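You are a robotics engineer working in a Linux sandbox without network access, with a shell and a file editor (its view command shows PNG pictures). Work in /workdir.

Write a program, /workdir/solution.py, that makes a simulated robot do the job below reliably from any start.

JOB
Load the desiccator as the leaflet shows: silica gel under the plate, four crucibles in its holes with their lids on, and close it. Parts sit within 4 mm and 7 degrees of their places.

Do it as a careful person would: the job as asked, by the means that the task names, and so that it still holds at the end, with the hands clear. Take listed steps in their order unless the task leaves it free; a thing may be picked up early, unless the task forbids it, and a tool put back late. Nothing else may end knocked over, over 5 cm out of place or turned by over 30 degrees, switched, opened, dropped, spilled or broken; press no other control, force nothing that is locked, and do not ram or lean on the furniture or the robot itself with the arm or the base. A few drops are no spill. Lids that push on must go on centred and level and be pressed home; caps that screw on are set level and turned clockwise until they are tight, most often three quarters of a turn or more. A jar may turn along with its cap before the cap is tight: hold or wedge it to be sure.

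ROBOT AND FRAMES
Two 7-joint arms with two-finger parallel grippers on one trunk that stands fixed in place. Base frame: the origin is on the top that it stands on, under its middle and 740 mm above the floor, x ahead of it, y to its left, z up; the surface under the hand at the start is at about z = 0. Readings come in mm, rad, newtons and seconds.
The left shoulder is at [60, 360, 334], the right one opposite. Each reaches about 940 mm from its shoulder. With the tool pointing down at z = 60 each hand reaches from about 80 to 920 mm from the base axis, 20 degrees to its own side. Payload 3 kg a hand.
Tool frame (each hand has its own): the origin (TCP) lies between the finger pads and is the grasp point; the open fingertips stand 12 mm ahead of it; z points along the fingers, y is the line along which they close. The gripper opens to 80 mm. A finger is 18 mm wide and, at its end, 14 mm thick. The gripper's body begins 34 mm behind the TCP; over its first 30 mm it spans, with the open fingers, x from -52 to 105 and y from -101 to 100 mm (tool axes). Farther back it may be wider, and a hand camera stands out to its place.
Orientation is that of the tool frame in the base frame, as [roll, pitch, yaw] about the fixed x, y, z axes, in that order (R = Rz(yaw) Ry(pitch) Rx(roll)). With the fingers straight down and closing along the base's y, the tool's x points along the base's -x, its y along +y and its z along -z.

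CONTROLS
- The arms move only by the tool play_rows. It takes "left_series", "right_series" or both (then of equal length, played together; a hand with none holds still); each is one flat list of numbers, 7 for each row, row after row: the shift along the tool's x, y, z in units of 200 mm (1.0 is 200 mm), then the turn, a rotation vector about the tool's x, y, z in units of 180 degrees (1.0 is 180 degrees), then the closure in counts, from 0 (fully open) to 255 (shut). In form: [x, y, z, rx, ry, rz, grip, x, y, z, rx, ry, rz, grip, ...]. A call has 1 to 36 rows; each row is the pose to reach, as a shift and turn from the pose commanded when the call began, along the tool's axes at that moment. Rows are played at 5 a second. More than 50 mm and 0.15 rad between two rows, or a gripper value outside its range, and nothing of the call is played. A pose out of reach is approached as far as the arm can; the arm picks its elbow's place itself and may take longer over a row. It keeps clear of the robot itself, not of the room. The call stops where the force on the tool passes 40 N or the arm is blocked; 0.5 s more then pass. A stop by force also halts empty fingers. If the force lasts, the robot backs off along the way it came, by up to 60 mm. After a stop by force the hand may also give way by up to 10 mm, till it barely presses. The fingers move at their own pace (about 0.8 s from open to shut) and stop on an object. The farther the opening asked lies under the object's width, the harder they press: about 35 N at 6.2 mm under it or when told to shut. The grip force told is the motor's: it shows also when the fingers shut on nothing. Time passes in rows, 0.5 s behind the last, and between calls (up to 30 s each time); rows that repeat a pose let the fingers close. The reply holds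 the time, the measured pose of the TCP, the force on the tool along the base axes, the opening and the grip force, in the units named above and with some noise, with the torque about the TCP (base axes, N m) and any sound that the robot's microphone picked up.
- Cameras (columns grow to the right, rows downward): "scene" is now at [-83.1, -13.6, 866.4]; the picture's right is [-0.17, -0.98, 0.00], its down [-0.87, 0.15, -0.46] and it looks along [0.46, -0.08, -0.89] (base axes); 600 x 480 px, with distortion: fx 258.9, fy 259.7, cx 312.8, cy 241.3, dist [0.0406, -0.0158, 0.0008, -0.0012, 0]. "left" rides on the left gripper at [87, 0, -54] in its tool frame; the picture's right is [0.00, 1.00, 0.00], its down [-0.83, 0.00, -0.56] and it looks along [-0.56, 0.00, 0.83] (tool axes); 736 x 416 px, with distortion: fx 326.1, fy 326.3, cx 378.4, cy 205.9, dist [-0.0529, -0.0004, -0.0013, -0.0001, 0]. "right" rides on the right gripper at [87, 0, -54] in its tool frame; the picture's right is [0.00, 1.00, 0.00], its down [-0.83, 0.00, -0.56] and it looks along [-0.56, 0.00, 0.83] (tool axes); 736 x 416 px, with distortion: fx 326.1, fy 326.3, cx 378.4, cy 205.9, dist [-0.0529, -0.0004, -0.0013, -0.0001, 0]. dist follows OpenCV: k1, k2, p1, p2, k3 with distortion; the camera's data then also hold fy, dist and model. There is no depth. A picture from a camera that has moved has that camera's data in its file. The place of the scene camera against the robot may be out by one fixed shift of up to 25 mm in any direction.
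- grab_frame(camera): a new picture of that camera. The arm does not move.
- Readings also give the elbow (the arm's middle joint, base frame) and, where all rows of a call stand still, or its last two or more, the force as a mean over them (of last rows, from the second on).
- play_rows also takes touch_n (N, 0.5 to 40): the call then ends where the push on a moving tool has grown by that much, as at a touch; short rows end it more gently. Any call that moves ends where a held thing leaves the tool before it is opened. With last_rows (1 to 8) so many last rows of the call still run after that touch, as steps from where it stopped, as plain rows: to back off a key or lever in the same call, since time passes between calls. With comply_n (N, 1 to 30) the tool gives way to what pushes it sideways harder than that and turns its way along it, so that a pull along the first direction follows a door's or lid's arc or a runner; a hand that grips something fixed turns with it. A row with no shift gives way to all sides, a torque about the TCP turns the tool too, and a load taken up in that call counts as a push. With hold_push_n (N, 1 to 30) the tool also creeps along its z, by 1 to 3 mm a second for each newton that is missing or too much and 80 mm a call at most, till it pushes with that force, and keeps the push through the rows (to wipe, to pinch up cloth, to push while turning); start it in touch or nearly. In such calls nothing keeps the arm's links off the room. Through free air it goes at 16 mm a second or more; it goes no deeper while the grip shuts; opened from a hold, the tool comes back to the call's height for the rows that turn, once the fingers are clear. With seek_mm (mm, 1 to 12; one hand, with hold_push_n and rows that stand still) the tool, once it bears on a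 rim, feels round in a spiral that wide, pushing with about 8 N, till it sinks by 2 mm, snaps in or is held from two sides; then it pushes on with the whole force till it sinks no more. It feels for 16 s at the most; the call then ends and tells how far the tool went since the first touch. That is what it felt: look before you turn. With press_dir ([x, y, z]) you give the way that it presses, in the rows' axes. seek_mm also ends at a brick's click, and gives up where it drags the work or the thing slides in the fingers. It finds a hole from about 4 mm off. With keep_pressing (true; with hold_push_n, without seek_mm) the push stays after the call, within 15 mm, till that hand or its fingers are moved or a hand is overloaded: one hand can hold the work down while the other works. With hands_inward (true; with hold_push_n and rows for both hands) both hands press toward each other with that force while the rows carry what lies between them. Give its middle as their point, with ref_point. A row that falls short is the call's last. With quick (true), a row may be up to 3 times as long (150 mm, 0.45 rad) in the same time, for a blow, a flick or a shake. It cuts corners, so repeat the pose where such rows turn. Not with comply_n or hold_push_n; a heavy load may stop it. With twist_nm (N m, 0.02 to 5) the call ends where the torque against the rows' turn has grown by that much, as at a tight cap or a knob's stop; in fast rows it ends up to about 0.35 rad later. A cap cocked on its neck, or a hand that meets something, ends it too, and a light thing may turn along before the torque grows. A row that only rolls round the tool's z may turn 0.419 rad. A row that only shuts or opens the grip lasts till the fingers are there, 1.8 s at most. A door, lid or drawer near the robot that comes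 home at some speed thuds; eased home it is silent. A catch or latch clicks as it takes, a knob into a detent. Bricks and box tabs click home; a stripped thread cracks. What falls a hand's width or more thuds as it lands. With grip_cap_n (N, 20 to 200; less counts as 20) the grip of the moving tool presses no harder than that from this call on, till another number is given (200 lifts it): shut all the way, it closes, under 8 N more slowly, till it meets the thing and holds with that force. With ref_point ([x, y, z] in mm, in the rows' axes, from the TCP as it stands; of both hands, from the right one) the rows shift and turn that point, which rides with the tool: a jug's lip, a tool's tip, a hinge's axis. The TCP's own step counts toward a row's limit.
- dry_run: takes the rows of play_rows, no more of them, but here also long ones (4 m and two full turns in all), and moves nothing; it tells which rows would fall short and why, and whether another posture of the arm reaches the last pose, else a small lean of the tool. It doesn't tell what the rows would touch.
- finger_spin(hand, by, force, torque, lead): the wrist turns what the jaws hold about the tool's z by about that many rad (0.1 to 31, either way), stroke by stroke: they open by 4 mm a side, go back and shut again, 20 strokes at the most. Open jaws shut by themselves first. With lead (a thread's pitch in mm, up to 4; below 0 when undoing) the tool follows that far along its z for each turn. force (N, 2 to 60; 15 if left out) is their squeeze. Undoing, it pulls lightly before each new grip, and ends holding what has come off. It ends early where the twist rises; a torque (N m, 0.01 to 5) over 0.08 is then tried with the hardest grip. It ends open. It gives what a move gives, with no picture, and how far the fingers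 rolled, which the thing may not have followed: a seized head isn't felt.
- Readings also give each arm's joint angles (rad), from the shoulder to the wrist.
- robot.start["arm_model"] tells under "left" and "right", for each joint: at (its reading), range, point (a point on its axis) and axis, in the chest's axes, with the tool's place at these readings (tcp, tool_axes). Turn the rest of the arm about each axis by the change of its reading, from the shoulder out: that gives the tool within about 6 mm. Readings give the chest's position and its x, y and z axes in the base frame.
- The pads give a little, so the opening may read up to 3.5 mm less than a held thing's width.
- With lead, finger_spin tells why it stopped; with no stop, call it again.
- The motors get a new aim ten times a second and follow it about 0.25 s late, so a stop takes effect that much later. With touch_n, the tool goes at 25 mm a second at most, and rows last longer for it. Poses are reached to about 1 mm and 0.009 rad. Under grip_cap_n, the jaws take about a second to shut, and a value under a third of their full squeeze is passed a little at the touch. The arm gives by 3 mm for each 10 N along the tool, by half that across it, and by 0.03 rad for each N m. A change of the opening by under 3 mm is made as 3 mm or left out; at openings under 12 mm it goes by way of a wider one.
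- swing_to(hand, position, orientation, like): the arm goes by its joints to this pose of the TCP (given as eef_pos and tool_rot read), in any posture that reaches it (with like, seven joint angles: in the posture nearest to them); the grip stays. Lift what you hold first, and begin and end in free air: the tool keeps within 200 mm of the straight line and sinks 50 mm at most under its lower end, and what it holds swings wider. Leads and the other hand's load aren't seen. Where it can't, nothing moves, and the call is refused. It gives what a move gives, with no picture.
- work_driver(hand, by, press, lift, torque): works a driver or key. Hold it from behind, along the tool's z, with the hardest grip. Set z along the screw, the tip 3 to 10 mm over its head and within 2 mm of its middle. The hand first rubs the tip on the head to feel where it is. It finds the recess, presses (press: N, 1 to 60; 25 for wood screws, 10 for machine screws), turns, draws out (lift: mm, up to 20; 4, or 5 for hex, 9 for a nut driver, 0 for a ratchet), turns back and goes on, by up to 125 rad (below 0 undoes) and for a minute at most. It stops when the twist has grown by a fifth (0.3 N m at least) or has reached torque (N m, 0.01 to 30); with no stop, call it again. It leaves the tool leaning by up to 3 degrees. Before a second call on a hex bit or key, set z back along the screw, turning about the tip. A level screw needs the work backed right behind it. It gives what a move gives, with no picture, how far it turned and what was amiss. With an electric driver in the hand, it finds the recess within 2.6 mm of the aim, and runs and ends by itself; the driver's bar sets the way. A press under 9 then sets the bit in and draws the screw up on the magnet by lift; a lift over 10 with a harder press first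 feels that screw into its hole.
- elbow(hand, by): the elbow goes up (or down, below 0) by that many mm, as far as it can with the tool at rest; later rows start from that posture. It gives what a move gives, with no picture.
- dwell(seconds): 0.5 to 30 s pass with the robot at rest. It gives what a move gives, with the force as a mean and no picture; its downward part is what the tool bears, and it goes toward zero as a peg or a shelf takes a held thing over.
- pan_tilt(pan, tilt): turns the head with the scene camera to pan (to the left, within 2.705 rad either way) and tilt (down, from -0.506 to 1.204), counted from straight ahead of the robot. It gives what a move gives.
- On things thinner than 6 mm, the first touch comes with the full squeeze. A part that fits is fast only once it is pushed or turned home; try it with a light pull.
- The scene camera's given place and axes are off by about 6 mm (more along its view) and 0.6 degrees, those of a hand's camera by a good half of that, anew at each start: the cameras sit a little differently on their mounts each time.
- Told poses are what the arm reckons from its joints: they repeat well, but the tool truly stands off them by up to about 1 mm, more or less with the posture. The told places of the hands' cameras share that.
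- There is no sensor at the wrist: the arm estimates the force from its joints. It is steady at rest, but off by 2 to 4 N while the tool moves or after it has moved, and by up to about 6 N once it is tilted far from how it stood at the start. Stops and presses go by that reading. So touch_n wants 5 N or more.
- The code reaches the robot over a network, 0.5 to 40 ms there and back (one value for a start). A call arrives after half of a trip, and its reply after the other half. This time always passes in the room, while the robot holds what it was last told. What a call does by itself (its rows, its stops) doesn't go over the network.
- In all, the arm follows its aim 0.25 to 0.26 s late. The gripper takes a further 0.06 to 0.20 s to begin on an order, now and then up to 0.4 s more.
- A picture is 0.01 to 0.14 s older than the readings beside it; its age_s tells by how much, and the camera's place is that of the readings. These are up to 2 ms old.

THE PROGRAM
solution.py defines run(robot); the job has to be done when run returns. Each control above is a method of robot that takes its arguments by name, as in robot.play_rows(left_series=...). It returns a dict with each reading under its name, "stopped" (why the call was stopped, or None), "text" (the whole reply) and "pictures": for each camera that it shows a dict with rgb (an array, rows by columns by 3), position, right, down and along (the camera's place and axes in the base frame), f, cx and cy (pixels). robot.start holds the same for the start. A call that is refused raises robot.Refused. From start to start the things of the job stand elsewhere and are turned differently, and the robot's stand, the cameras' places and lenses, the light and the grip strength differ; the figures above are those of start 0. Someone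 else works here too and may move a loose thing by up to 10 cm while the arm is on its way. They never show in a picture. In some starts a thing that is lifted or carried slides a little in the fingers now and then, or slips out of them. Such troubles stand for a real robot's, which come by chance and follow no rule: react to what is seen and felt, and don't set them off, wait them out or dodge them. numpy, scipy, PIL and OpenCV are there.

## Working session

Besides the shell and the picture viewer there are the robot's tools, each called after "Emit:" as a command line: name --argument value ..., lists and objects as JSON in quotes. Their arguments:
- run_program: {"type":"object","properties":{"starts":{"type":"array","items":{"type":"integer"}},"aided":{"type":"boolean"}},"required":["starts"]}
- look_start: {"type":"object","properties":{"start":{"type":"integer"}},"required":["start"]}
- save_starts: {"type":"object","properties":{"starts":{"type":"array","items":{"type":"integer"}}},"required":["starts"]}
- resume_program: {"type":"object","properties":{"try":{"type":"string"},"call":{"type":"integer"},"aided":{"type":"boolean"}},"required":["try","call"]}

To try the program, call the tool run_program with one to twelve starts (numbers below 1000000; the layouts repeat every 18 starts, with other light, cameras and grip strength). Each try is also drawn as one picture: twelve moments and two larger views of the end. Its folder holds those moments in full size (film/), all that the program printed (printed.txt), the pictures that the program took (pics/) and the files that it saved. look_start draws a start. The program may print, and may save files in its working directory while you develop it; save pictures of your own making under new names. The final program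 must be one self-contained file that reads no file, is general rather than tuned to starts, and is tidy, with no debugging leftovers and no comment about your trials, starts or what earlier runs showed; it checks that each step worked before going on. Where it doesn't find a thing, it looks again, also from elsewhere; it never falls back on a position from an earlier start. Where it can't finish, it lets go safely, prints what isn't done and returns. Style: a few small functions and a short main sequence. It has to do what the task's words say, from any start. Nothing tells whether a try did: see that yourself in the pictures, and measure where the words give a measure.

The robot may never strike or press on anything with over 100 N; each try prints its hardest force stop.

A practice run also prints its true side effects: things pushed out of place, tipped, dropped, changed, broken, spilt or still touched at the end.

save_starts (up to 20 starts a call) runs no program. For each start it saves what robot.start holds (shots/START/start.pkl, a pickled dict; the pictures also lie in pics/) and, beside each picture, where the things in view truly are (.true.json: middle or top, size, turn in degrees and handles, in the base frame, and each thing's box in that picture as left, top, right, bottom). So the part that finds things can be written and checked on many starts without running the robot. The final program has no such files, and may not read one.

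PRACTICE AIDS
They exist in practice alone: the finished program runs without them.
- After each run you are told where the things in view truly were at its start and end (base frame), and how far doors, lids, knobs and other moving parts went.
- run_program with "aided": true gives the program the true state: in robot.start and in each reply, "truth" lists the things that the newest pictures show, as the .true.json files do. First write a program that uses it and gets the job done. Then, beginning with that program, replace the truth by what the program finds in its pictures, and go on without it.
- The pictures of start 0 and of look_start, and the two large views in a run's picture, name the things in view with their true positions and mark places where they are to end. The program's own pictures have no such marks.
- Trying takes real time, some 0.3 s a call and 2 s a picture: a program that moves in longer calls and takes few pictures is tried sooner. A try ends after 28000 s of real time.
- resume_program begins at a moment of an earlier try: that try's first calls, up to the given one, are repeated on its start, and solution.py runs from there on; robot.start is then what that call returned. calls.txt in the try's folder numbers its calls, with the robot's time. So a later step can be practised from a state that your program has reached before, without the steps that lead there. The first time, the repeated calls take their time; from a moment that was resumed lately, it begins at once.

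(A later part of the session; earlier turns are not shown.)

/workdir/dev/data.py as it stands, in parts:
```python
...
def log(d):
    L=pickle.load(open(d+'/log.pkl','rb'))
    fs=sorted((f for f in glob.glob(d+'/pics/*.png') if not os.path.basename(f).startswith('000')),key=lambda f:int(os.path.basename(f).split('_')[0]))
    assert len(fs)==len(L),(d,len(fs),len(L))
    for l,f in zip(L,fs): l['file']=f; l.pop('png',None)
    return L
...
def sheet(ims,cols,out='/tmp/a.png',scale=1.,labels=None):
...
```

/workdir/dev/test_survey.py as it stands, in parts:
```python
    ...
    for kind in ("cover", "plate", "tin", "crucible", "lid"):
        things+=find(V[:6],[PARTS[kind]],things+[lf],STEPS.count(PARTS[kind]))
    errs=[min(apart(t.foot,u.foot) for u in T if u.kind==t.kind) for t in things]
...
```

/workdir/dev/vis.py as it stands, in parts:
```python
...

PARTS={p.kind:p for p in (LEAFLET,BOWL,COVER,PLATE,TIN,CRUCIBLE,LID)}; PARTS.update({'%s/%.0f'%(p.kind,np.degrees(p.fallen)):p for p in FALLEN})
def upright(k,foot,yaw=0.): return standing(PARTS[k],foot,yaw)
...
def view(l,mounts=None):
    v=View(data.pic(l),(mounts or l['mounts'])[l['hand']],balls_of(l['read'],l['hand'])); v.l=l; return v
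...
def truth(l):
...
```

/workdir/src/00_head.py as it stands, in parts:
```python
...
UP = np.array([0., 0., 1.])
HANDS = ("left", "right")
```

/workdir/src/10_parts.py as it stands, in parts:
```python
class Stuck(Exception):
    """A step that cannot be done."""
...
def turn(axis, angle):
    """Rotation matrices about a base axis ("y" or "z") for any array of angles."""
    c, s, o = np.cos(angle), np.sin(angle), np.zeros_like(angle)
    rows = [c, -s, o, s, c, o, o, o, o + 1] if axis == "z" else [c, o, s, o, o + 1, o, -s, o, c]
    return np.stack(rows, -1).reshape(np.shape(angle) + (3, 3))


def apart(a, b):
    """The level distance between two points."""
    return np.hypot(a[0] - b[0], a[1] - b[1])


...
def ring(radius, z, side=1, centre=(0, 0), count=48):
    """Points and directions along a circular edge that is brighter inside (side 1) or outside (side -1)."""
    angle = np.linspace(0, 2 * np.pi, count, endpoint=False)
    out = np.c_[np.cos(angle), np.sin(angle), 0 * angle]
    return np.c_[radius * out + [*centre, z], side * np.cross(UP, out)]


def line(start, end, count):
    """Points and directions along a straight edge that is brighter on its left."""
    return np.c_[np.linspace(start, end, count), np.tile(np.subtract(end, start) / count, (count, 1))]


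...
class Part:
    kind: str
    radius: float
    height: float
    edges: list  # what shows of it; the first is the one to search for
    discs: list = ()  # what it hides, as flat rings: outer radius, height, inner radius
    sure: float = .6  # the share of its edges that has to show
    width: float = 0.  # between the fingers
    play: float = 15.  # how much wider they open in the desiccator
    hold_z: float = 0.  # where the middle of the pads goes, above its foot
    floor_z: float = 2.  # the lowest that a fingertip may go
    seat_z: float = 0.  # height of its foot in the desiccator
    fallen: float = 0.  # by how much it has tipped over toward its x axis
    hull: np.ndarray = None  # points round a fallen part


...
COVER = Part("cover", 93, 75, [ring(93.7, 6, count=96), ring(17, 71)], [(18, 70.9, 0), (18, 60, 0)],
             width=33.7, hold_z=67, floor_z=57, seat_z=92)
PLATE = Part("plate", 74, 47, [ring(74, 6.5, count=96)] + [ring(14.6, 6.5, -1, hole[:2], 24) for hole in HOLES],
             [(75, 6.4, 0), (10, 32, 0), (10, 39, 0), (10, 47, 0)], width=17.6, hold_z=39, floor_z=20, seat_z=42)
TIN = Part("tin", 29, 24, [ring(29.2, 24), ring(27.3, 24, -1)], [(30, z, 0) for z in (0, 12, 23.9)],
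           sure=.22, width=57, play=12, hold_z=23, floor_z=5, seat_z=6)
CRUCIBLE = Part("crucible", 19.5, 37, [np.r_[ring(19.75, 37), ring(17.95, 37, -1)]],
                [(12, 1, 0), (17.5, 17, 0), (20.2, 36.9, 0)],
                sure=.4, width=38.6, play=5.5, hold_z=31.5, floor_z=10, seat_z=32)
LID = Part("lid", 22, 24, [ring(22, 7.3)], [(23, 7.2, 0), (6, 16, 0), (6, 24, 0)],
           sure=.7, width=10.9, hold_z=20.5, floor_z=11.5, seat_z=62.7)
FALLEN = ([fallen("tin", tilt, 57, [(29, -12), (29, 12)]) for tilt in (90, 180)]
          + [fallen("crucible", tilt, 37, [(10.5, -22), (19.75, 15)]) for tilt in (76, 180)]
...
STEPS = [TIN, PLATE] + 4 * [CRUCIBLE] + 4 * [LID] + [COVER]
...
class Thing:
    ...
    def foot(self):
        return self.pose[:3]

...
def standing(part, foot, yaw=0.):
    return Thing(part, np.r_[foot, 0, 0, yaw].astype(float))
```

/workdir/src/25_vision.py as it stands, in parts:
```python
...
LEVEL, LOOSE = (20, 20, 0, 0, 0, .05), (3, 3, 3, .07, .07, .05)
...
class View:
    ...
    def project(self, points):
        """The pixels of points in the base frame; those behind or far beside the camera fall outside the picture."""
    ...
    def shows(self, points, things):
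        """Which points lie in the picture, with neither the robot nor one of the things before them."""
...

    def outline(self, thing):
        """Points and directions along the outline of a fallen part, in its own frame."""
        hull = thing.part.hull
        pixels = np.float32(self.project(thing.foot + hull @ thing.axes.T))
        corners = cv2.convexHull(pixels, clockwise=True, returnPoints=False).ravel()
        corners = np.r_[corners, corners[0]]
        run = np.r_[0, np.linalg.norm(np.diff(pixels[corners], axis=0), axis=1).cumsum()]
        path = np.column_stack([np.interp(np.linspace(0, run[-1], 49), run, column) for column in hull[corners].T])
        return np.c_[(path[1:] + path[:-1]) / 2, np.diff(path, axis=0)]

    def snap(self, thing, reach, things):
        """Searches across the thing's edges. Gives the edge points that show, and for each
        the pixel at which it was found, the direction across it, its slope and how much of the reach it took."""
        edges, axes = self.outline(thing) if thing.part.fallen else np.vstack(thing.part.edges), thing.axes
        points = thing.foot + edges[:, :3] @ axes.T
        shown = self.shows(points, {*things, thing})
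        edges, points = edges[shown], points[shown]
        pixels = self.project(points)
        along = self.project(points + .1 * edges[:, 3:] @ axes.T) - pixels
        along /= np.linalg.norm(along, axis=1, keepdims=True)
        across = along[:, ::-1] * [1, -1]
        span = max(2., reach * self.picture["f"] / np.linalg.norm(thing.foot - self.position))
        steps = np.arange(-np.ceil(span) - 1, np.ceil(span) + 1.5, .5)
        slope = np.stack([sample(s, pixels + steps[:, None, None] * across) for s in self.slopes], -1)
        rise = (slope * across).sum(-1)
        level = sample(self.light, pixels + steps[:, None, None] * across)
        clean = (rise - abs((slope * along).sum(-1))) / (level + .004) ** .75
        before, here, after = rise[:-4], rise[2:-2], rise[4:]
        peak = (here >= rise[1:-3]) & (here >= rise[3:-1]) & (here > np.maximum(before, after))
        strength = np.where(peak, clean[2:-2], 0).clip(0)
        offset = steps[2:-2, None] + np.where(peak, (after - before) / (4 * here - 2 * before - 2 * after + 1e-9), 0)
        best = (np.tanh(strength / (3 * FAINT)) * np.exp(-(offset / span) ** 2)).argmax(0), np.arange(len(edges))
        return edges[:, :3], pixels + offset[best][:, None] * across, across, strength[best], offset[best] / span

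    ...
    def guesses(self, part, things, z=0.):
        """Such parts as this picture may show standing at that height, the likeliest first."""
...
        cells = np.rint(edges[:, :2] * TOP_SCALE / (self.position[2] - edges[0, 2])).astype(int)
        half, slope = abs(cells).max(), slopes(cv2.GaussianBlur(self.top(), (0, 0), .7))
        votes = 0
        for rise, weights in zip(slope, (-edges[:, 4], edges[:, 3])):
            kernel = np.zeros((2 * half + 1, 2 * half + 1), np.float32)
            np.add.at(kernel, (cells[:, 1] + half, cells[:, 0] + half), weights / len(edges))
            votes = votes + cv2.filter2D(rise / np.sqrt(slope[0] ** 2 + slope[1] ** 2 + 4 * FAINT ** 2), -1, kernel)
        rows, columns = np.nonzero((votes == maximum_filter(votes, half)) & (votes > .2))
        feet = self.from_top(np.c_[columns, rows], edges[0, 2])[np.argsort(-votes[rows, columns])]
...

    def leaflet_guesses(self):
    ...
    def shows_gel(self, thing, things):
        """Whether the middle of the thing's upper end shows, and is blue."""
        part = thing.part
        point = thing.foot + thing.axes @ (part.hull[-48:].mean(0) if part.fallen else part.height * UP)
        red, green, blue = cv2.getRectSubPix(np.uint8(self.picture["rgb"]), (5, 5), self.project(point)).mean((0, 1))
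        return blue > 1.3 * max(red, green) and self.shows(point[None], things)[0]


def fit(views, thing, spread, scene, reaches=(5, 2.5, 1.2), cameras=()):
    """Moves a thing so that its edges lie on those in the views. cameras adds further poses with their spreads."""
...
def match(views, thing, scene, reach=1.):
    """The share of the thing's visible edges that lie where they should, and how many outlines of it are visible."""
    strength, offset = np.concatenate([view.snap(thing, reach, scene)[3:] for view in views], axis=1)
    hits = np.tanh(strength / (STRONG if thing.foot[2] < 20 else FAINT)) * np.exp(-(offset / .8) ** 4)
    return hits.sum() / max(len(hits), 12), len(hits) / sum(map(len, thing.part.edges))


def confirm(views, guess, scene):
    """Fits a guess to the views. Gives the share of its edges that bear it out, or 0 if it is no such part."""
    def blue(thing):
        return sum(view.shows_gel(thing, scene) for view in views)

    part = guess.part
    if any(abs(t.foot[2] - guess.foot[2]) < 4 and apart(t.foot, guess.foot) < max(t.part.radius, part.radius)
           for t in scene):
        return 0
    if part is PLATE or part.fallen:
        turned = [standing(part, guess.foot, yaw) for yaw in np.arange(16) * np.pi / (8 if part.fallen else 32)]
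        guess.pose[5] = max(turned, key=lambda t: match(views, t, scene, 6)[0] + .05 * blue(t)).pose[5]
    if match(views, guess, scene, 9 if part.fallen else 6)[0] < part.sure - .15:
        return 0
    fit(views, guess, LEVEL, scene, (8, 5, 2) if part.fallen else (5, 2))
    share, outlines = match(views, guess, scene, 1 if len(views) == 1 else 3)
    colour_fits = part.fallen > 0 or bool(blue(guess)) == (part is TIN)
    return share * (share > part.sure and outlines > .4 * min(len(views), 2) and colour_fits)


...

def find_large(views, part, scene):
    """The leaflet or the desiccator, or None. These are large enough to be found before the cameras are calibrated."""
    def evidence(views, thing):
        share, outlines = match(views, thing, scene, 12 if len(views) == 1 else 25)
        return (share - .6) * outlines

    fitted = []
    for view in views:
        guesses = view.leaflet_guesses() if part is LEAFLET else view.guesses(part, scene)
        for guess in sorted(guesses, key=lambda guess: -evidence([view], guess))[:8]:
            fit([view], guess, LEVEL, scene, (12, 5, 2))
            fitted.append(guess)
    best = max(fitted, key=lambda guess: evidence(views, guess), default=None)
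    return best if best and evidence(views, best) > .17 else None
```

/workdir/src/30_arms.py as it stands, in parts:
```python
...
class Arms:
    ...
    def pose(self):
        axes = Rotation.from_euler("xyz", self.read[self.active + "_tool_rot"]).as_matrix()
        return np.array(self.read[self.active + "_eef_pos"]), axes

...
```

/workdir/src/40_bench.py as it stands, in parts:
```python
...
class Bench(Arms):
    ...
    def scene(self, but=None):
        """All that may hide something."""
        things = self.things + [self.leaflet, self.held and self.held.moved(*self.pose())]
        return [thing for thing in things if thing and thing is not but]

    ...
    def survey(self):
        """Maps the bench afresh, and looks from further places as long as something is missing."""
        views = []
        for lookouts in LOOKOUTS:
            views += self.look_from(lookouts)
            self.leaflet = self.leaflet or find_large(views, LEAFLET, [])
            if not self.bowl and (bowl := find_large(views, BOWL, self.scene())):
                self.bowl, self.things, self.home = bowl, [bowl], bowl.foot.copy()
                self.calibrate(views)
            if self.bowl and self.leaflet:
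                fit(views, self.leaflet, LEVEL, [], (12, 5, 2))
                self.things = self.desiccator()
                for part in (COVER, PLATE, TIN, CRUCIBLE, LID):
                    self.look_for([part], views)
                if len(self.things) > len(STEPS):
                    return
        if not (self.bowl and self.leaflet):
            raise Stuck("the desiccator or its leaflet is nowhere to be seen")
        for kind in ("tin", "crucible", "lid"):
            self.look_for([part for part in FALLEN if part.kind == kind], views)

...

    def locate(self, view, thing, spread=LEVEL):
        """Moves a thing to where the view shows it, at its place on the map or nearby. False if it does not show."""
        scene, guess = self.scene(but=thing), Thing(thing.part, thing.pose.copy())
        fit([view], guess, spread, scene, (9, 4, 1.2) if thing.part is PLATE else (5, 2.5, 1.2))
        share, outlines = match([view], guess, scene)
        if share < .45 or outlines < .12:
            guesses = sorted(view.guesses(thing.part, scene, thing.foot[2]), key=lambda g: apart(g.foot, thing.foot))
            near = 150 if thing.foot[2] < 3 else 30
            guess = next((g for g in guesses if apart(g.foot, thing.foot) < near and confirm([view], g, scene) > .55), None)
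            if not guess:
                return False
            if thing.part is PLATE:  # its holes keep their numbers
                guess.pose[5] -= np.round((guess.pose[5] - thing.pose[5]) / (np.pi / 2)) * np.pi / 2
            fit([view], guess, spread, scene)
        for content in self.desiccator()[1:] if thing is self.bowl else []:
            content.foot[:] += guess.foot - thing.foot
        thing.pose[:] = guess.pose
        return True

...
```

Emit:
run_program --starts '[7,11,14]' --aided true

```text
start 7: the program ran to its end; ended at 596 s after 324 calls; force stops 0; side effects: none; picture: runs/020_start7/film.png
truly, at the start (base frame, mm): glass desiccator middle [414.0, -58.0, 46.0], turned 178.0 degrees; silica gel tin middle [525.0, 215.0, 12.0], turned 62.0 degrees; porcelain plate middle [327.0, 187.0, 24.0], turned 89.0 degrees; crucible middle [166.0, 167.0, 19.0], turned 84.0 degrees; crucible lid middle [205.0, 5.0, 12.0], turned -134.0 degrees; crucible middle [331.0, 441.0, 19.0], turned -135.0 degrees; crucible lid middle [488.0, -424.0, 12.0], turned -83.0 degrees; crucible middle [186.0, 234.0, 19.0], turned -136.0 degrees; crucible lid middle [211.0, -213.0, 12.0], turned -157.0 degrees; crucible middle [435.0, 384.0, 19.0], turned -79.0 degrees; crucible lid middle [276.0, -331.0, 12.0], turned -149.0 degrees; desiccator lid middle [426.0, -263.0, 38.0], turned 90.0 degrees; leaflet middle [704.0, -33.0, 133.0], turned -96.0 degrees
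truly, at the end (base frame, mm): glass desiccator middle [414.0, -58.0, 46.0], turned 178.0 degrees; silica gel tin middle [525.0, 215.0, 12.0], turned 62.0 degrees; porcelain plate middle [327.0, 187.0, 24.0], turned 89.0 degrees; crucible middle [612.0, -334.0, 15.0], turned -27.0 degrees; crucible lid middle [205.0, 5.0, 12.0], turned -134.0 degrees; crucible middle [331.0, 441.0, 19.0], turned -135.0 degrees; crucible lid middle [488.0, -424.0, 12.0], turned -83.0 degrees; crucible middle [515.0, 74.0, 15.0], turned -154.0 degrees; crucible lid middle [211.0, -213.0, 12.0], turned -157.0 degrees; crucible middle [435.0, 384.0, 19.0], turned -79.0 degrees; crucible lid middle [276.0, -331.0, 12.0], turned -149.0 degrees; desiccator lid middle [426.0, -263.0, 38.0], turned 90.0 degrees
Stopped: probe done. Not in place: tin, plate, crucible, crucible, crucible, crucible, lid, lid, lid, lid, cover.

start 11: the program ran to its end; ended at 612 s after 339 calls; force stops 0; side effects: none; picture: runs/020_start11/film.png
truly, at the start (base frame, mm): glass desiccator middle [345.0, -96.0, 46.0], turned 83.0 degrees; silica gel tin middle [100.0, 142.0, 12.0], turned 41.0 degrees; porcelain plate middle [429.0, 123.0, 24.0], turned 95.0 degrees; crucible middle [543.0, -52.0, 19.0], turned -83.0 degrees; crucible lid middle [168.0, -150.0, 12.0], turned 164.0 degrees; crucible middle [361.0, 258.0, 19.0], turned -60.0 degrees; crucible lid middle [283.0, -314.0, 12.0], turned 126.0 degrees; crucible middle [524.0, 310.0, 19.0], turned -97.0 degrees; crucible lid middle [237.0, -509.0, 12.0], turned -2.0 degrees; crucible middle [264.0, 74.0, 19.0], turned 102.0 degrees; crucible lid middle [208.0, -356.0, 12.0], turned 104.0 degrees; desiccator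 lid middle [455.0, -322.0, 38.0], turned 90.0 degrees; leaflet middle [702.0, -81.0, 133.0], turned -91.0 degrees
truly, at the end (base frame, mm): glass desiccator middle [345.0, -96.0, 46.0], turned 83.0 degrees; silica gel tin middle [100.0, 142.0, 12.0], turned 41.0 degrees; porcelain plate middle [429.0, 123.0, 24.0], turned 95.0 degrees; crucible middle [543.0, -52.0, 19.0], turned -83.0 degrees; crucible lid middle [587.0, 217.0, 12.0], turned -106.0 degrees; crucible middle [240.0, 208.0, 19.0], turned -86.0 degrees; crucible lid middle [283.0, -314.0, 12.0], turned 126.0 degrees; crucible middle [498.0, 281.0, 15.0], turned 88.0 degrees; crucible lid middle [237.0, -509.0, 12.0], turned -2.0 degrees; crucible middle [264.0, 74.0, 19.0], turned 102.0 degrees; crucible lid middle [208.0, -356.0, 12.0], turned 104.0 degrees; desiccator lid middle [455.0, -322.0, 38.0], turned 90.0 degrees
Stopped: probe done. Not in place: tin, plate, crucible, crucible, crucible, crucible, lid, lid, lid, lid, cover.

start 14: the program ran to its end; ended at 595 s after 326 calls; force stops 0; side effects: none; picture: runs/020_start14/film.png
truly, at the start (base frame, mm): glass desiccator middle [370.0, -154.0, 46.0], turned 5.0 degrees; silica gel tin middle [141.0, 63.0, 12.0], turned -46.0 degrees; porcelain plate middle [468.0, 117.0, 24.0], turned 127.0 degrees; crucible middle [505.0, 322.0, 19.0], turned -126.0 degrees; crucible middle [203.0, -39.0, 19.0], turned 69.0 degrees; crucible lid middle [190.0, -136.0, 12.0], turned 99.0 degrees; crucible middle [230.0, 142.0, 19.0], turned -153.0 degrees; crucible lid middle [158.0, -230.0, 12.0], turned -64.0 degrees; crucible middle [262.0, 39.0, 19.0], turned -34.0 degrees; crucible lid middle [257.0, -511.0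, 12.0], turned -90.0 degrees; desiccator lid middle [410.0, -406.0, 38.0], turned 93.0 degrees; leaflet middle [697.0, -116.0, 133.0], turned -91.0 degrees
truly, at the end (base frame, mm): glass desiccator middle [370.0, -154.0, 46.0], turned 5.0 degrees; silica gel tin middle [141.0, 63.0, 12.0], turned -46.0 degrees; porcelain plate middle [468.0, 117.0, 24.0], turned 127.0 degrees; crucible middle [505.0, 322.0, 19.0], turned -126.0 degrees; crucible lid middle [189.0, -438.0, 12.0], turned 152.0 degrees; crucible middle [203.0, -39.0, 19.0], turned 69.0 degrees; crucible lid middle [190.0, -136.0, 12.0], turned 99.0 degrees; crucible middle [262.0, 160.0, 15.0], turned 112.0 degrees; crucible lid middle [158.0, -230.0, 12.0], turned -64.0 degrees; crucible middle [273.0, 93.0, 15.0], turned -69.0 degrees; crucible lid middle [257.0, -511.0, 12.0], turned -90.0 degrees; desiccator lid middle [410.0, -406.0, 38.0], turned 93.0 degrees
Stopped: probe done. Not in place: tin, plate, crucible, crucible, crucible, crucible, lid, lid, lid, lid, cover.
```

```bash
cd /workdir; for d in runs/020_*; do echo == $d; cut -c1-400 $d/out.txt; done
```

```text
== runs/020_start11
mounts [ 0.4  2.1  4.7  0.3 -0.1  0.2] [ 1.2  1.6 -0.  -0.1  0.2 -0.2]
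!! close_in tin [ 99.9 143.2   0. ] None pic 13
!! close_in tin [ 99.9 143.    0. ] None pic 15
!! close_in tin [ 99.4 143.    0. ] None pic 17
!! close_in tin [ 99.9 143.    0. ] None pic 19
!! close_in tin [ 99.9 143.    0. ] None pic 21
!! Lost the tin could not be grasped survey/pick:tin [156.1 142.9 124. ] t119 pic 21 call 86
pick crucible/83 [361.2 258.1   0. ] l lean 27 w36.7 t138
   lower crucible dz 1.2  held [10.6 -0.1 23. ] [-25.5   0.7] (array([ 2.1, -0.5,  0.5]), 83)
survey t154 12 pic 24 call 108 ti(99,143) FALLEN83 yaw 0 cr(359,280) FALLEN83 yaw -149 [('crucible', [376.0, 290.0, 117.0], 83, 116.0)]
pick crucible/83 [525.1 310.5   0. ] l lean 27 w36.9 t169
   lower crucible dz 1.5 touch held [10.9  0.2 22.9] [-25.5   0.1] (array([ 1.8, -0.7, -0.4]), 83)
survey t187 12 pic 27 call 129 ti(99,143) FALLEN83 yaw 0 cr(359,280) FALLEN83 yaw -149 cr(480,280) FALLEN83 yaw -180 [('crucible', [376.0, 290.0, 117.0], 83, 116.0), ('crucible', [377.0, 288.0, 15.0], 76, 113.0), ('crucible', [498.0, 280.0, 116.0], 83, 89.0)]
pick lid/83 [ 173.4 -152.8    0. ] l lean 15 w10.9 t202
   lower lid dz -0.0  held [ 9.2  0.2 19.5] [-16.7   0.3] (array([-2.6, -0.2, -2.3]), 71)
survey t216 12 pic 30 call 149 ti(99,143) FALLEN83 yaw 0 cr(359,280) FALLEN83 yaw -149 cr(480,280) FALLEN83 yaw -180 li(599,239) FALLEN83 yaw -120 [('crucible', [377.0, 288.0, 15.0], 76, 113.0), ('crucible', [498.0, 280.0, 116.0], 83, 89.0), ('crucible', [498.0, 281.0, 15.0], 76, 88.0), ('crucible lid', [604.0, 248.0, 131.0], 71, -83.0)]
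pick crucible/83 [380.2 291.2   0. ] r lean 15 w35.6 t413
   lower crucible dz 0.3  held [ 4.9 -0.7 18.3] [-12.7  -0.9] (array([-4.2,  0.4, -2.5]), 147)
survey t425 12 pic 53 call 253 cr(501,281) FALLEN76 yaw 0 cr(279,199) FALLEN83 yaw 1 [('crucible', [377.0, 288.0, 15.0], 76, 113.0), ('crucible', [498.0, 281.0, 15.0], 76, 88.0), ('crucible', [267.0, 202.0, 127.0], 147, -66.0)]
!! Stuck probe done survey [499.8  79.4 399.8] t580 pic 73 call 338
END placed 0 t612 real 1827 cpu 1133 {'play_rows': 49, 'swing_to': 248, 'dry_run': 5, 'pic': 39} pics 74
== runs/020_start14
mounts [-2.9  3.3  1.2 -0.2  0.5  0.1] [ 0.7  2.4  3.2 -0.1  0.  -0.1]
!! close_in tin [141.5  63.6   0. ] None pic 13
!! close_in tin [141.5  63.3   0. ] None pic 15
!! close_in tin [141.6  63.5   0. ] None pic 17
!! close_in tin [141.4  63.9   0. ] None pic 19
!! close_in tin [141.6  63.9   0. ] None pic 21
!! Lost the tin could not be grasped survey/pick:tin [142.2 119.9 123.7] t123 pic 21 call 87
pick crucible/83 [231.7 144.9   0. ] r lean 27 w37.2 t133
   lower crucible dz 1.1  held [ 9.  -0.7 24.4] [-25.6  -0.5] (array([ 1.7, -0.3,  0.2]), 83)
survey t148 12 pic 24 call 105 ti(141,63) FALLEN83 yaw 89 cr(279,159) FALLEN83 yaw 0 [('crucible', [261.0, 160.0, 115.0], 83, 100.0)]
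pick crucible/83 [260.5  41.    0. ] r lean 27 w37.2 t165
   lower crucible dz 1.3  held [ 9.1  0.1 23.2] [-25.3   0. ] (array([ 1.4, -0.9, -0.4]), 83)
survey t183 12 pic 27 call 128 ti(141,63) FALLEN83 yaw 89 cr(279,159) FALLEN83 yaw 0 cr(319,0) FALLEN83 yaw -60 [('crucible', [261.0, 160.0, 115.0], 83, 100.0), ('crucible', [262.0, 160.0, 15.0], 76, 112.0), ('crucible', [310.0, 16.0, 115.0], 83, -165.0)]
!! Lost the lid is gone survey/pick:lid/close_in:lid [161.4 -87.5 133.4] t193 pic 28 call 134
pick crucible/83 [307.7  16.    0. ] l lean -15 w35.0 t392
   lower crucible dz 1.8 touch held [-3.5  0.9 17.9] [14.6 -0.2] (array([ 1.7,  1.2, -4. ]), 117)
survey t406 11 pic 51 call 239 cr(279,79) FALLEN83 yaw 149 [('crucible', [262.0, 160.0, 15.0], 76, 112.0), ('crucible', [309.0, 14.0, 15.0], 76, 178.0), ('crucible', [289.0, 76.0, 124.0], 117, 107.0)]
!! Stuck probe done survey [500.2 -79.6 400.1] t563 pic 71 call 325
END placed 0 t596 real 1618 cpu 950 {'play_rows': 41, 'swing_to': 231, 'dry_run': 6, 'pic': 43} pics 72
== runs/020_start7
mounts [-0.4  1.9 -5.4 -0.3  0.2  0.1] [ 3.2  0.9  5.  -0.1 -0.1 -0.1]
!! close_in tin [526.2 219.    0. ] None pic 13
!! close_in tin [526.3 218.8   0. ] None pic 15
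!! close_in tin [526.2 218.8   0. ] None pic 17
!! close_in tin [526.1 218.9   0. ] None pic 19
!! close_in tin [526.2 218.5   0. ] None pic 21
!! Lost the tin could not be grasped survey/pick:tin [497.9 169.5 123.2] t116 pic 21 call 84
pick crucible/83 [166.7 167.2   0. ] r lean 27 w36.7 t138
   lower crucible dz 0.8  held [10.8  1.4 22.4] [-25.7  -0.2] (array([ 0.6, -1.1, -0.7]), 83)
survey t156 12 pic 24 call 108 ti(526,218) FALLEN83 yaw -119 cr(599,-320) FALLEN83 yaw 120 [('crucible', [610.0, -335.0, 118.0], 83, 15.0)]
pick crucible/83 [187.  235.1   0. ] r lean 0 w37.1 t173
   lower crucible dz 1.9 touch held [ 0.8 -1.2 25.8] [0.6 0.5] (array([1.8, 0.1, 1. ]), 56)
survey t186 12 pic 27 call 128 ti(526,218) FALLEN83 yaw -119 cr(599,-320) FALLEN83 yaw 120 cr(519,80) FALLEN83 yaw -60 [('crucible', [610.0, -335.0, 118.0], 83, 15.0), ('crucible', [612.0, -334.0, 15.0], 76, -27.0), ('crucible', [512.0, 93.0, 119.0], 56, -142.0)]
!! Lost the lid is gone survey/pick:lid/close_in:lid [205.6  62.2 133.4] t194 pic 28 call 134
pick crucible/83 [503.6 105.8   0. ] r lean -15 w36.7 t397
   lower crucible dz 0.8  held [-3.6 -0.4 17.9] [15.2 -0.3] (array([-1.2,  0.6, -5. ]), 117)
survey t407 12 pic 51 call 238 cr(616,-335) FALLEN76 yaw 303 cr(519,79) FALLEN83 yaw -60 [('crucible', [612.0, -334.0, 15.0], 76, -27.0), ('crucible', [504.0, 102.0, 15.0], 76, -146.0), ('crucible', [516.0, 86.0, 126.0], 117, -154.0)]
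!! Stuck probe done survey [500.2  79.5 399.4] t564 pic 71 call 323
END placed 0 t596 real 1861 cpu 1176 {'play_rows': 42, 'swing_to': 238, 'dry_run': 6, 'pic': 43} pics 72
```

```bash
cd /workdir; cat > /tmp/t.py <<'EOF'
import sys,time; sys.path.insert(0,'/workdir/dev')
from vis import *
ims=[];lab=[]
def add(l,mounts,name,cond,n):
    v=view(l,mounts)
    for t in l['truth']:
        if t['name']==name and cond(t) and t['centre'][2]<40:
            p=np.array(t['centre'],float)
            if v.shows(p[None],[])[0]:
                d=np.linalg.norm(p-v.position); r=int(45*326/d); u=v.project(p)
                im=cv2.getRectSubPix(v.picture['rgb'],(2*r,2*r),tuple(map(float,u))); ims.append(cv2.resize(im,(150,150),interpolation=cv2.INTER_CUBIC)); lab.append('%d d%d'%(t['tilt'],d)); return 1
    return 0
z={h:np.zeros(6) for h in HANDS}
for d,name,cond,sl in (('020_start11','crucible',lambda t:t['tilt']>170,slice(54,None)),('020_start11','crucible',lambda t:60<t['tilt']<90,slice(45,None)),('020_start14','crucible',lambda t:60<t['tilt']<90,slice(44,None)),('012_start7','silica gel tin',lambda t:t['tilt']>100,slice(0,None)),('016_start33','crucible lid',lambda t:t['tilt']>100,slice(0,None)),('020_start7','silica gel tin',lambda t:1,slice(0,22))):
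    L=log('/workdir/runs/'+d); n=0
    for l in L[sl]:
        if l['hand'] in HANDS and n<9: n+=add(l,l.get('mounts',z),name,cond,9)
    while len(ims)%9: ims.append(np.zeros((150,150,3),np.uint8)); lab.append('')
sheet(ims,9,labels=lab)
EOF
python /tmp/t.py
```

```text
(no output)
```

View /tmp/a.png

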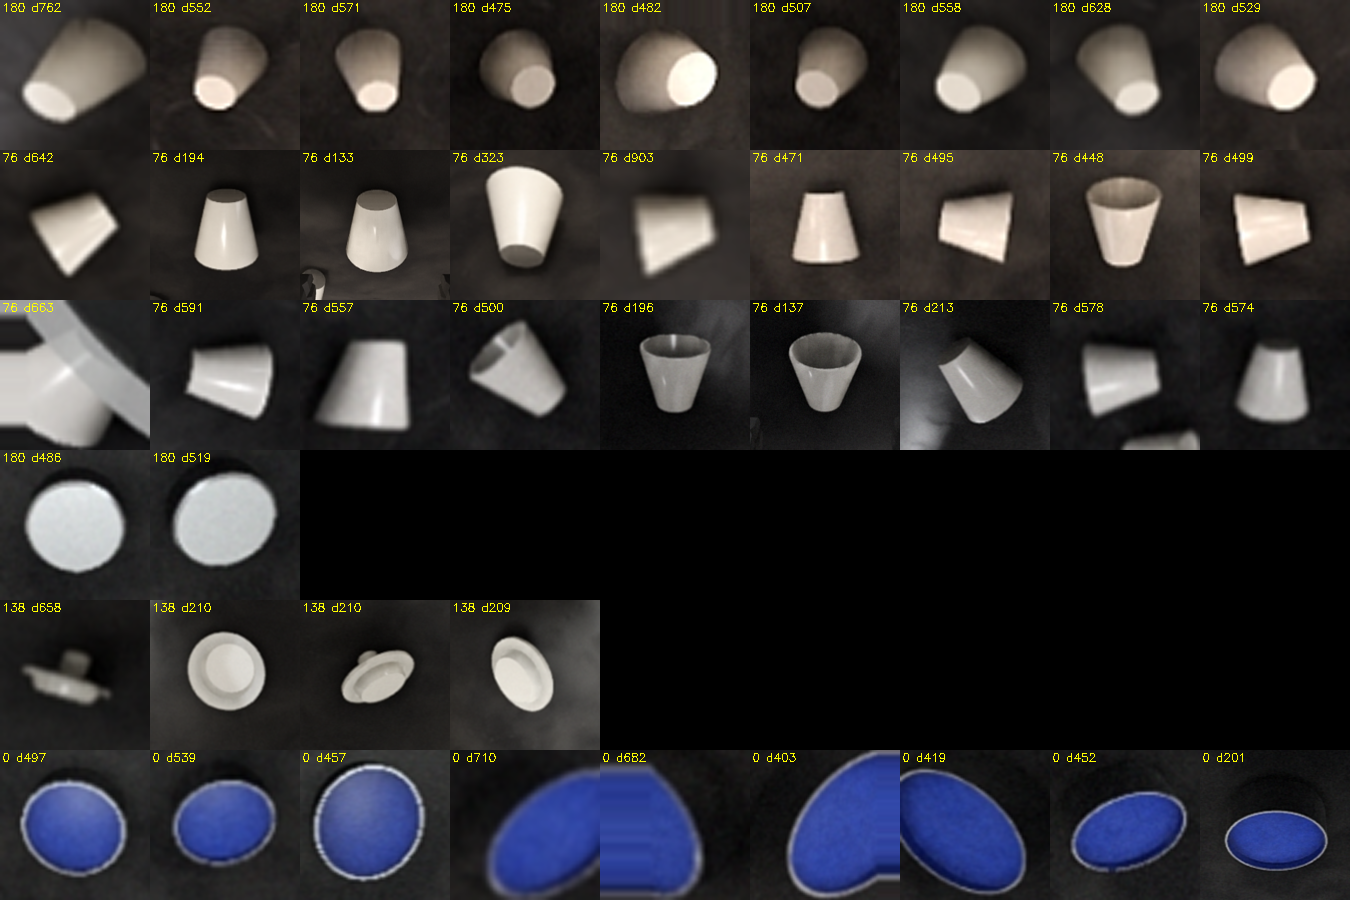

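```bash
cd /workdir; python - <<'EOF'
def sub(p,a,b):
    s=open(p).read(); assert a in s,(p,a); open(p,'w').write(s.replace(a,b,1))
def between(p,a,b,new):
    s=open(p).read(); i=s.index(a); j=s.index(b,i); open(p,'w').write(s[:i]+new+s[j:])
p='src/10_parts.py'
between(p,'    fallen: float = 0.','HOLES =','''    yaws: tuple = (0.,)  # the ways of being turned that look different
    fallen: float = 0.  # by how much it has tipped over toward its x axis
    hull: np.ndarray = None  # points round a fallen part


def barrel(low, high):
    """The edges of the side that is uppermost when a cone lies down, from the radius and height of its ends."""
    return np.r_[ring(*low)[16:33], ring(*high, -1)[16:33], line((0, *high), (0, *low), 17),
                 line((0, -low[0], low[1]), (0, -high[0], high[1]), 17)]


def fallen(kind, degrees, width, profile, edges):
    """A part that lies tipped over. Heights are counted along its axis from where the fingers take it."""
    tip = turn("y", np.radians(degrees))
    hull = np.vstack([ring(*circle)[:, :3] for circle in profile]) @ tip.T
    lift = -hull[:, 2].min() * UP
    return Part(kind, np.hypot(*hull[:, :2].T).max(), np.ptp(hull[:, 2]),
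                [np.c_[edges[:, :3] @ tip.T + lift, edges[:, 3:] @ tip.T]], sure=.65, width=width, hold_z=lift[2],
                yaws=np.radians(range(0, 360, 30 if degrees < 180 else 360)), fallen=np.radians(degrees), hull=hull + lift)


''')
between(p,'FALLEN =','STEPS =','''TIN_ENDS, CRUCIBLE_ENDS = [(29, -12), (29, 12)], [(10.5, -22), (19.75, 15)]
FALLEN = [[fallen("tin", 90, 57, TIN_ENDS, barrel(*TIN_ENDS)), fallen("tin", 180, 57, TIN_ENDS, ring(29, -12, -1))],
          [fallen("crucible", 76, 37, CRUCIBLE_ENDS, barrel(*CRUCIBLE_ENDS)),
           fallen("crucible", 180, 37, CRUCIBLE_ENDS, ring(10.5, -22, -1))],
          [fallen("lid", 138, 43, [(14, -7.3), (22, 0), (4.6, 16.7)], ring(22, 0, -1))]]
''')
sub(p,"width=17.6, hold_z=39, floor_z=20, seat_z=42)","\n             width=17.6, hold_z=39, floor_z=20, seat_z=42, yaws=np.radians(range(0, 90, 10)))")
sub(p,"(10, 47, 0)], \n","(10, 47, 0)],\n")
p='src/25_vision.py'
between(p,'    def outline(','    def snap(','')
sub(p,'self.outline(thing) if thing.part.fallen else np.vstack(thing.part.edges)','np.vstack(thing.part.edges)')
sub(p,'''        edges = part.edges[0] + [0, 0, z, 0, 0, 0]
''','''        edges = (ring(19, part.hold_z) if 0 < part.fallen < np.pi else part.edges[0]) + [0, 0, z, 0, 0, 0]
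''')
sub(p,'''        return [standing(part, foot + z * UP) for foot in feet[self.shows(feet + edges[0, 2] * UP, things)]]
''','''        feet = feet[self.shows(feet + edges[0, 2] * UP, things)][:12]
        return [standing(part, foot + z * UP, yaw) for foot in feet for yaw in part.yaws]
''')
between(p,'def confirm(','def find_large','''def confirm(guess, own_view, views, scene):
    """Fits a guess to the view that it came from, then to all. Gives how well they bear it out, or 0."""
    part = guess.part
    for seen_in, reaches in (([own_view], (9, 5, 2) if part.fallen else (5, 2)), (views, (5, 2))):
        if match(seen_in, guess, scene, reaches[0] + 1)[0] < part.sure - .15:
            return 0
        fit(seen_in, guess, LEVEL, scene, reaches)
    share, outlines = match(views, guess, scene, 1 if len(views) == 1 else 3)
    blue = np.mean([view.shows_gel(guess, scene) for view in views])
    plausible = share > part.sure and outlines > .4 * min(len(views), 2) and (part.fallen or (blue > 0) == (part is TIN))
    return share + blue if plausible else 0


def find(views, parts, scene, z=0.):
    """All such parts that stand at that height and are not yet in the scene, the surest first."""
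    def is_new(thing, others):
        return all(apart(thing.foot, t.foot) > max(t.part.radius, thing.part.radius) or abs(t.foot[2] - z) > 4
                   for t in others)

    scores, found = {}, []
    for part, view in product(parts, views):
        done = [thing for thing, score in scores.items() if score > .9 and thing.part is part]
        scores.update({guess: confirm(guess, view, views, scene)
                       for guess in view.guesses(part, scene, z) if is_new(guess, scene + done)})
    for thing in sorted(scores, key=scores.get, reverse=True):
        if scores[thing] and is_new(thing, scene + found):
            found.append(thing)
    return found


''')
p='src/40_bench.py'
between(p,'                for part in (COVER','    def locate(','''                for parts in [[COVER], [PLATE], [TIN], [CRUCIBLE], [LID]] + FALLEN:
                    if (count := self.missing(parts[0].kind)) > 0:
                        self.things += find(views, parts, self.scene())[:count]
                if len(self.things) > len(STEPS):
                    return
        if not (self.bowl and self.leaflet):
            raise Stuck("the desiccator or its leaflet is nowhere to be seen")

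    def missing(self, kind):
        return sum(part.kind == kind for part in STEPS) - sum(thing.kind == kind for thing in self.things)

''')
between(p,'            guesses = sorted(view.guesses','            if not guess:','''            found = find([view], [thing.part], scene, thing.foot[2])
            guess = next((t for t in found if apart(t.foot, thing.foot) < (150 if thing.foot[2] < 3 else 30)), None)
''')
for p in ('dev/vis.py','dev/plan.py'): sub(p,'for p in FALLEN})','for p in sum(FALLEN,[])})')
sub('dev/test_survey.py',"find(V[:6],[PARTS[kind]],things+[lf],STEPS.count(PARTS[kind]))","find(V[:6],[PARTS[kind]],things+[lf])")
EOF
bash dev/build.sh
cat > dev/test_fallen.py <<'EOF'
import sys,time; sys.path.insert(0,'/workdir/dev')
from vis import *
def test(d,sl):
    L=log('/workdir/runs/'+d)[sl]; V=[view(l) for l in L]; T={}
    for l in L:
        for t in truth(l): T[t.kind,tuple(np.round(t.foot[:2],-1))]=t
    T=list(T.values()); sc=[t for t in T if t.t['tilt']<10]
    print(d,len(V),'truth',[(t.kind,t.t['centre'],t.t['tilt'],t.t['yaw']) for t in T if t.t['tilt']>=10])
    for parts in FALLEN:
        t0=time.time(); F=find(V,parts,sc)
        print('   ',parts[0].kind,'%.0fs'%(time.time()-t0),[(round(np.degrees(f.part.fallen)),f.foot[:2].round().tolist(),round(np.degrees(f.pose[5])),np.round(match(V,f,sc,3),2).tolist()) for f in F],flush=True)
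if __name__=='__main__':
    for a in sys.argv[1:]:
        d,i=a.split(':'); test(d,slice(int(i),int(i)+6))
EOF
python dev/test_fallen.py 020_start11:31 020_start11:54 020_start14:29 > /tmp/s1.txt 2>&1 & python dev/test_fallen.py  020_start14:52 020_start7:29 020_start7:52; wait; cat /tmp/s1.txt
```

```text
 1103 total
020_start14 6 truth [('crucible', [262.0, 160.0, 15.0], 76, 112.0), ('crucible', [273.0, 93.0, 15.0], 76, -69.0)]
    tin 2s []
    crucible 3s []
    lid 3s [(138, [613.0, -304.0], 327, [0.72, 1.58])]
020_start7 6 truth [('crucible', [612.0, -334.0, 15.0], 76, -27.0), ('crucible', [504.0, 102.0, 15.0], 76, -146.0)]
    tin 2s []
    crucible 5s [(76, [616.0, -335.0], 304, [0.77, 3.84]), (76, [503.0, 107.0], 121, [0.72, 5.53])]
    lid 3s []
020_start7 6 truth [('crucible', [612.0, -334.0, 15.0], 76, -27.0), ('crucible', [515.0, 74.0, 15.0], 76, -154.0)]
    tin 2s []
    crucible 5s [(76, [515.0, 79.0], 117, [0.73, 5.24]), (76, [616.0, -335.0], 303, [0.72, 3.88])]
    lid 3s []
020_start11 6 truth [('crucible', [377.0, 288.0, 15.0], 76, 113.0), ('crucible', [498.0, 281.0, 15.0], 76, 88.0)]
    tin 2s []
    crucible 5s [(76, [501.0, 281.0], 0, [0.78, 4.0]), (76, [379.0, 290.0], 30, [0.73, 4.74])]
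    lid 5s [(138, [-209.0, 171.0], 239, [0.66, 0.98])]
020_start11 6 truth [('crucible', [240.0, 208.0, 19.0], 180, -86.0), ('crucible', [498.0, 281.0, 15.0], 76, 88.0)]
    tin 2s []
    crucible 4s [(180, [240.0, 208.0], 0, [0.97, 3.54]), (76, [501.0, 281.0], 1, [0.78, 4.0])]
    lid 4s []
020_start14 6 truth [('crucible', [262.0, 160.0, 15.0], 76, 112.0), ('crucible', [309.0, 14.0, 15.0], 76, 178.0)]
    tin 2s []
    crucible 4s [(76, [307.0, 18.0], 120, [0.67, 3.22])]
    lid 3s []
```

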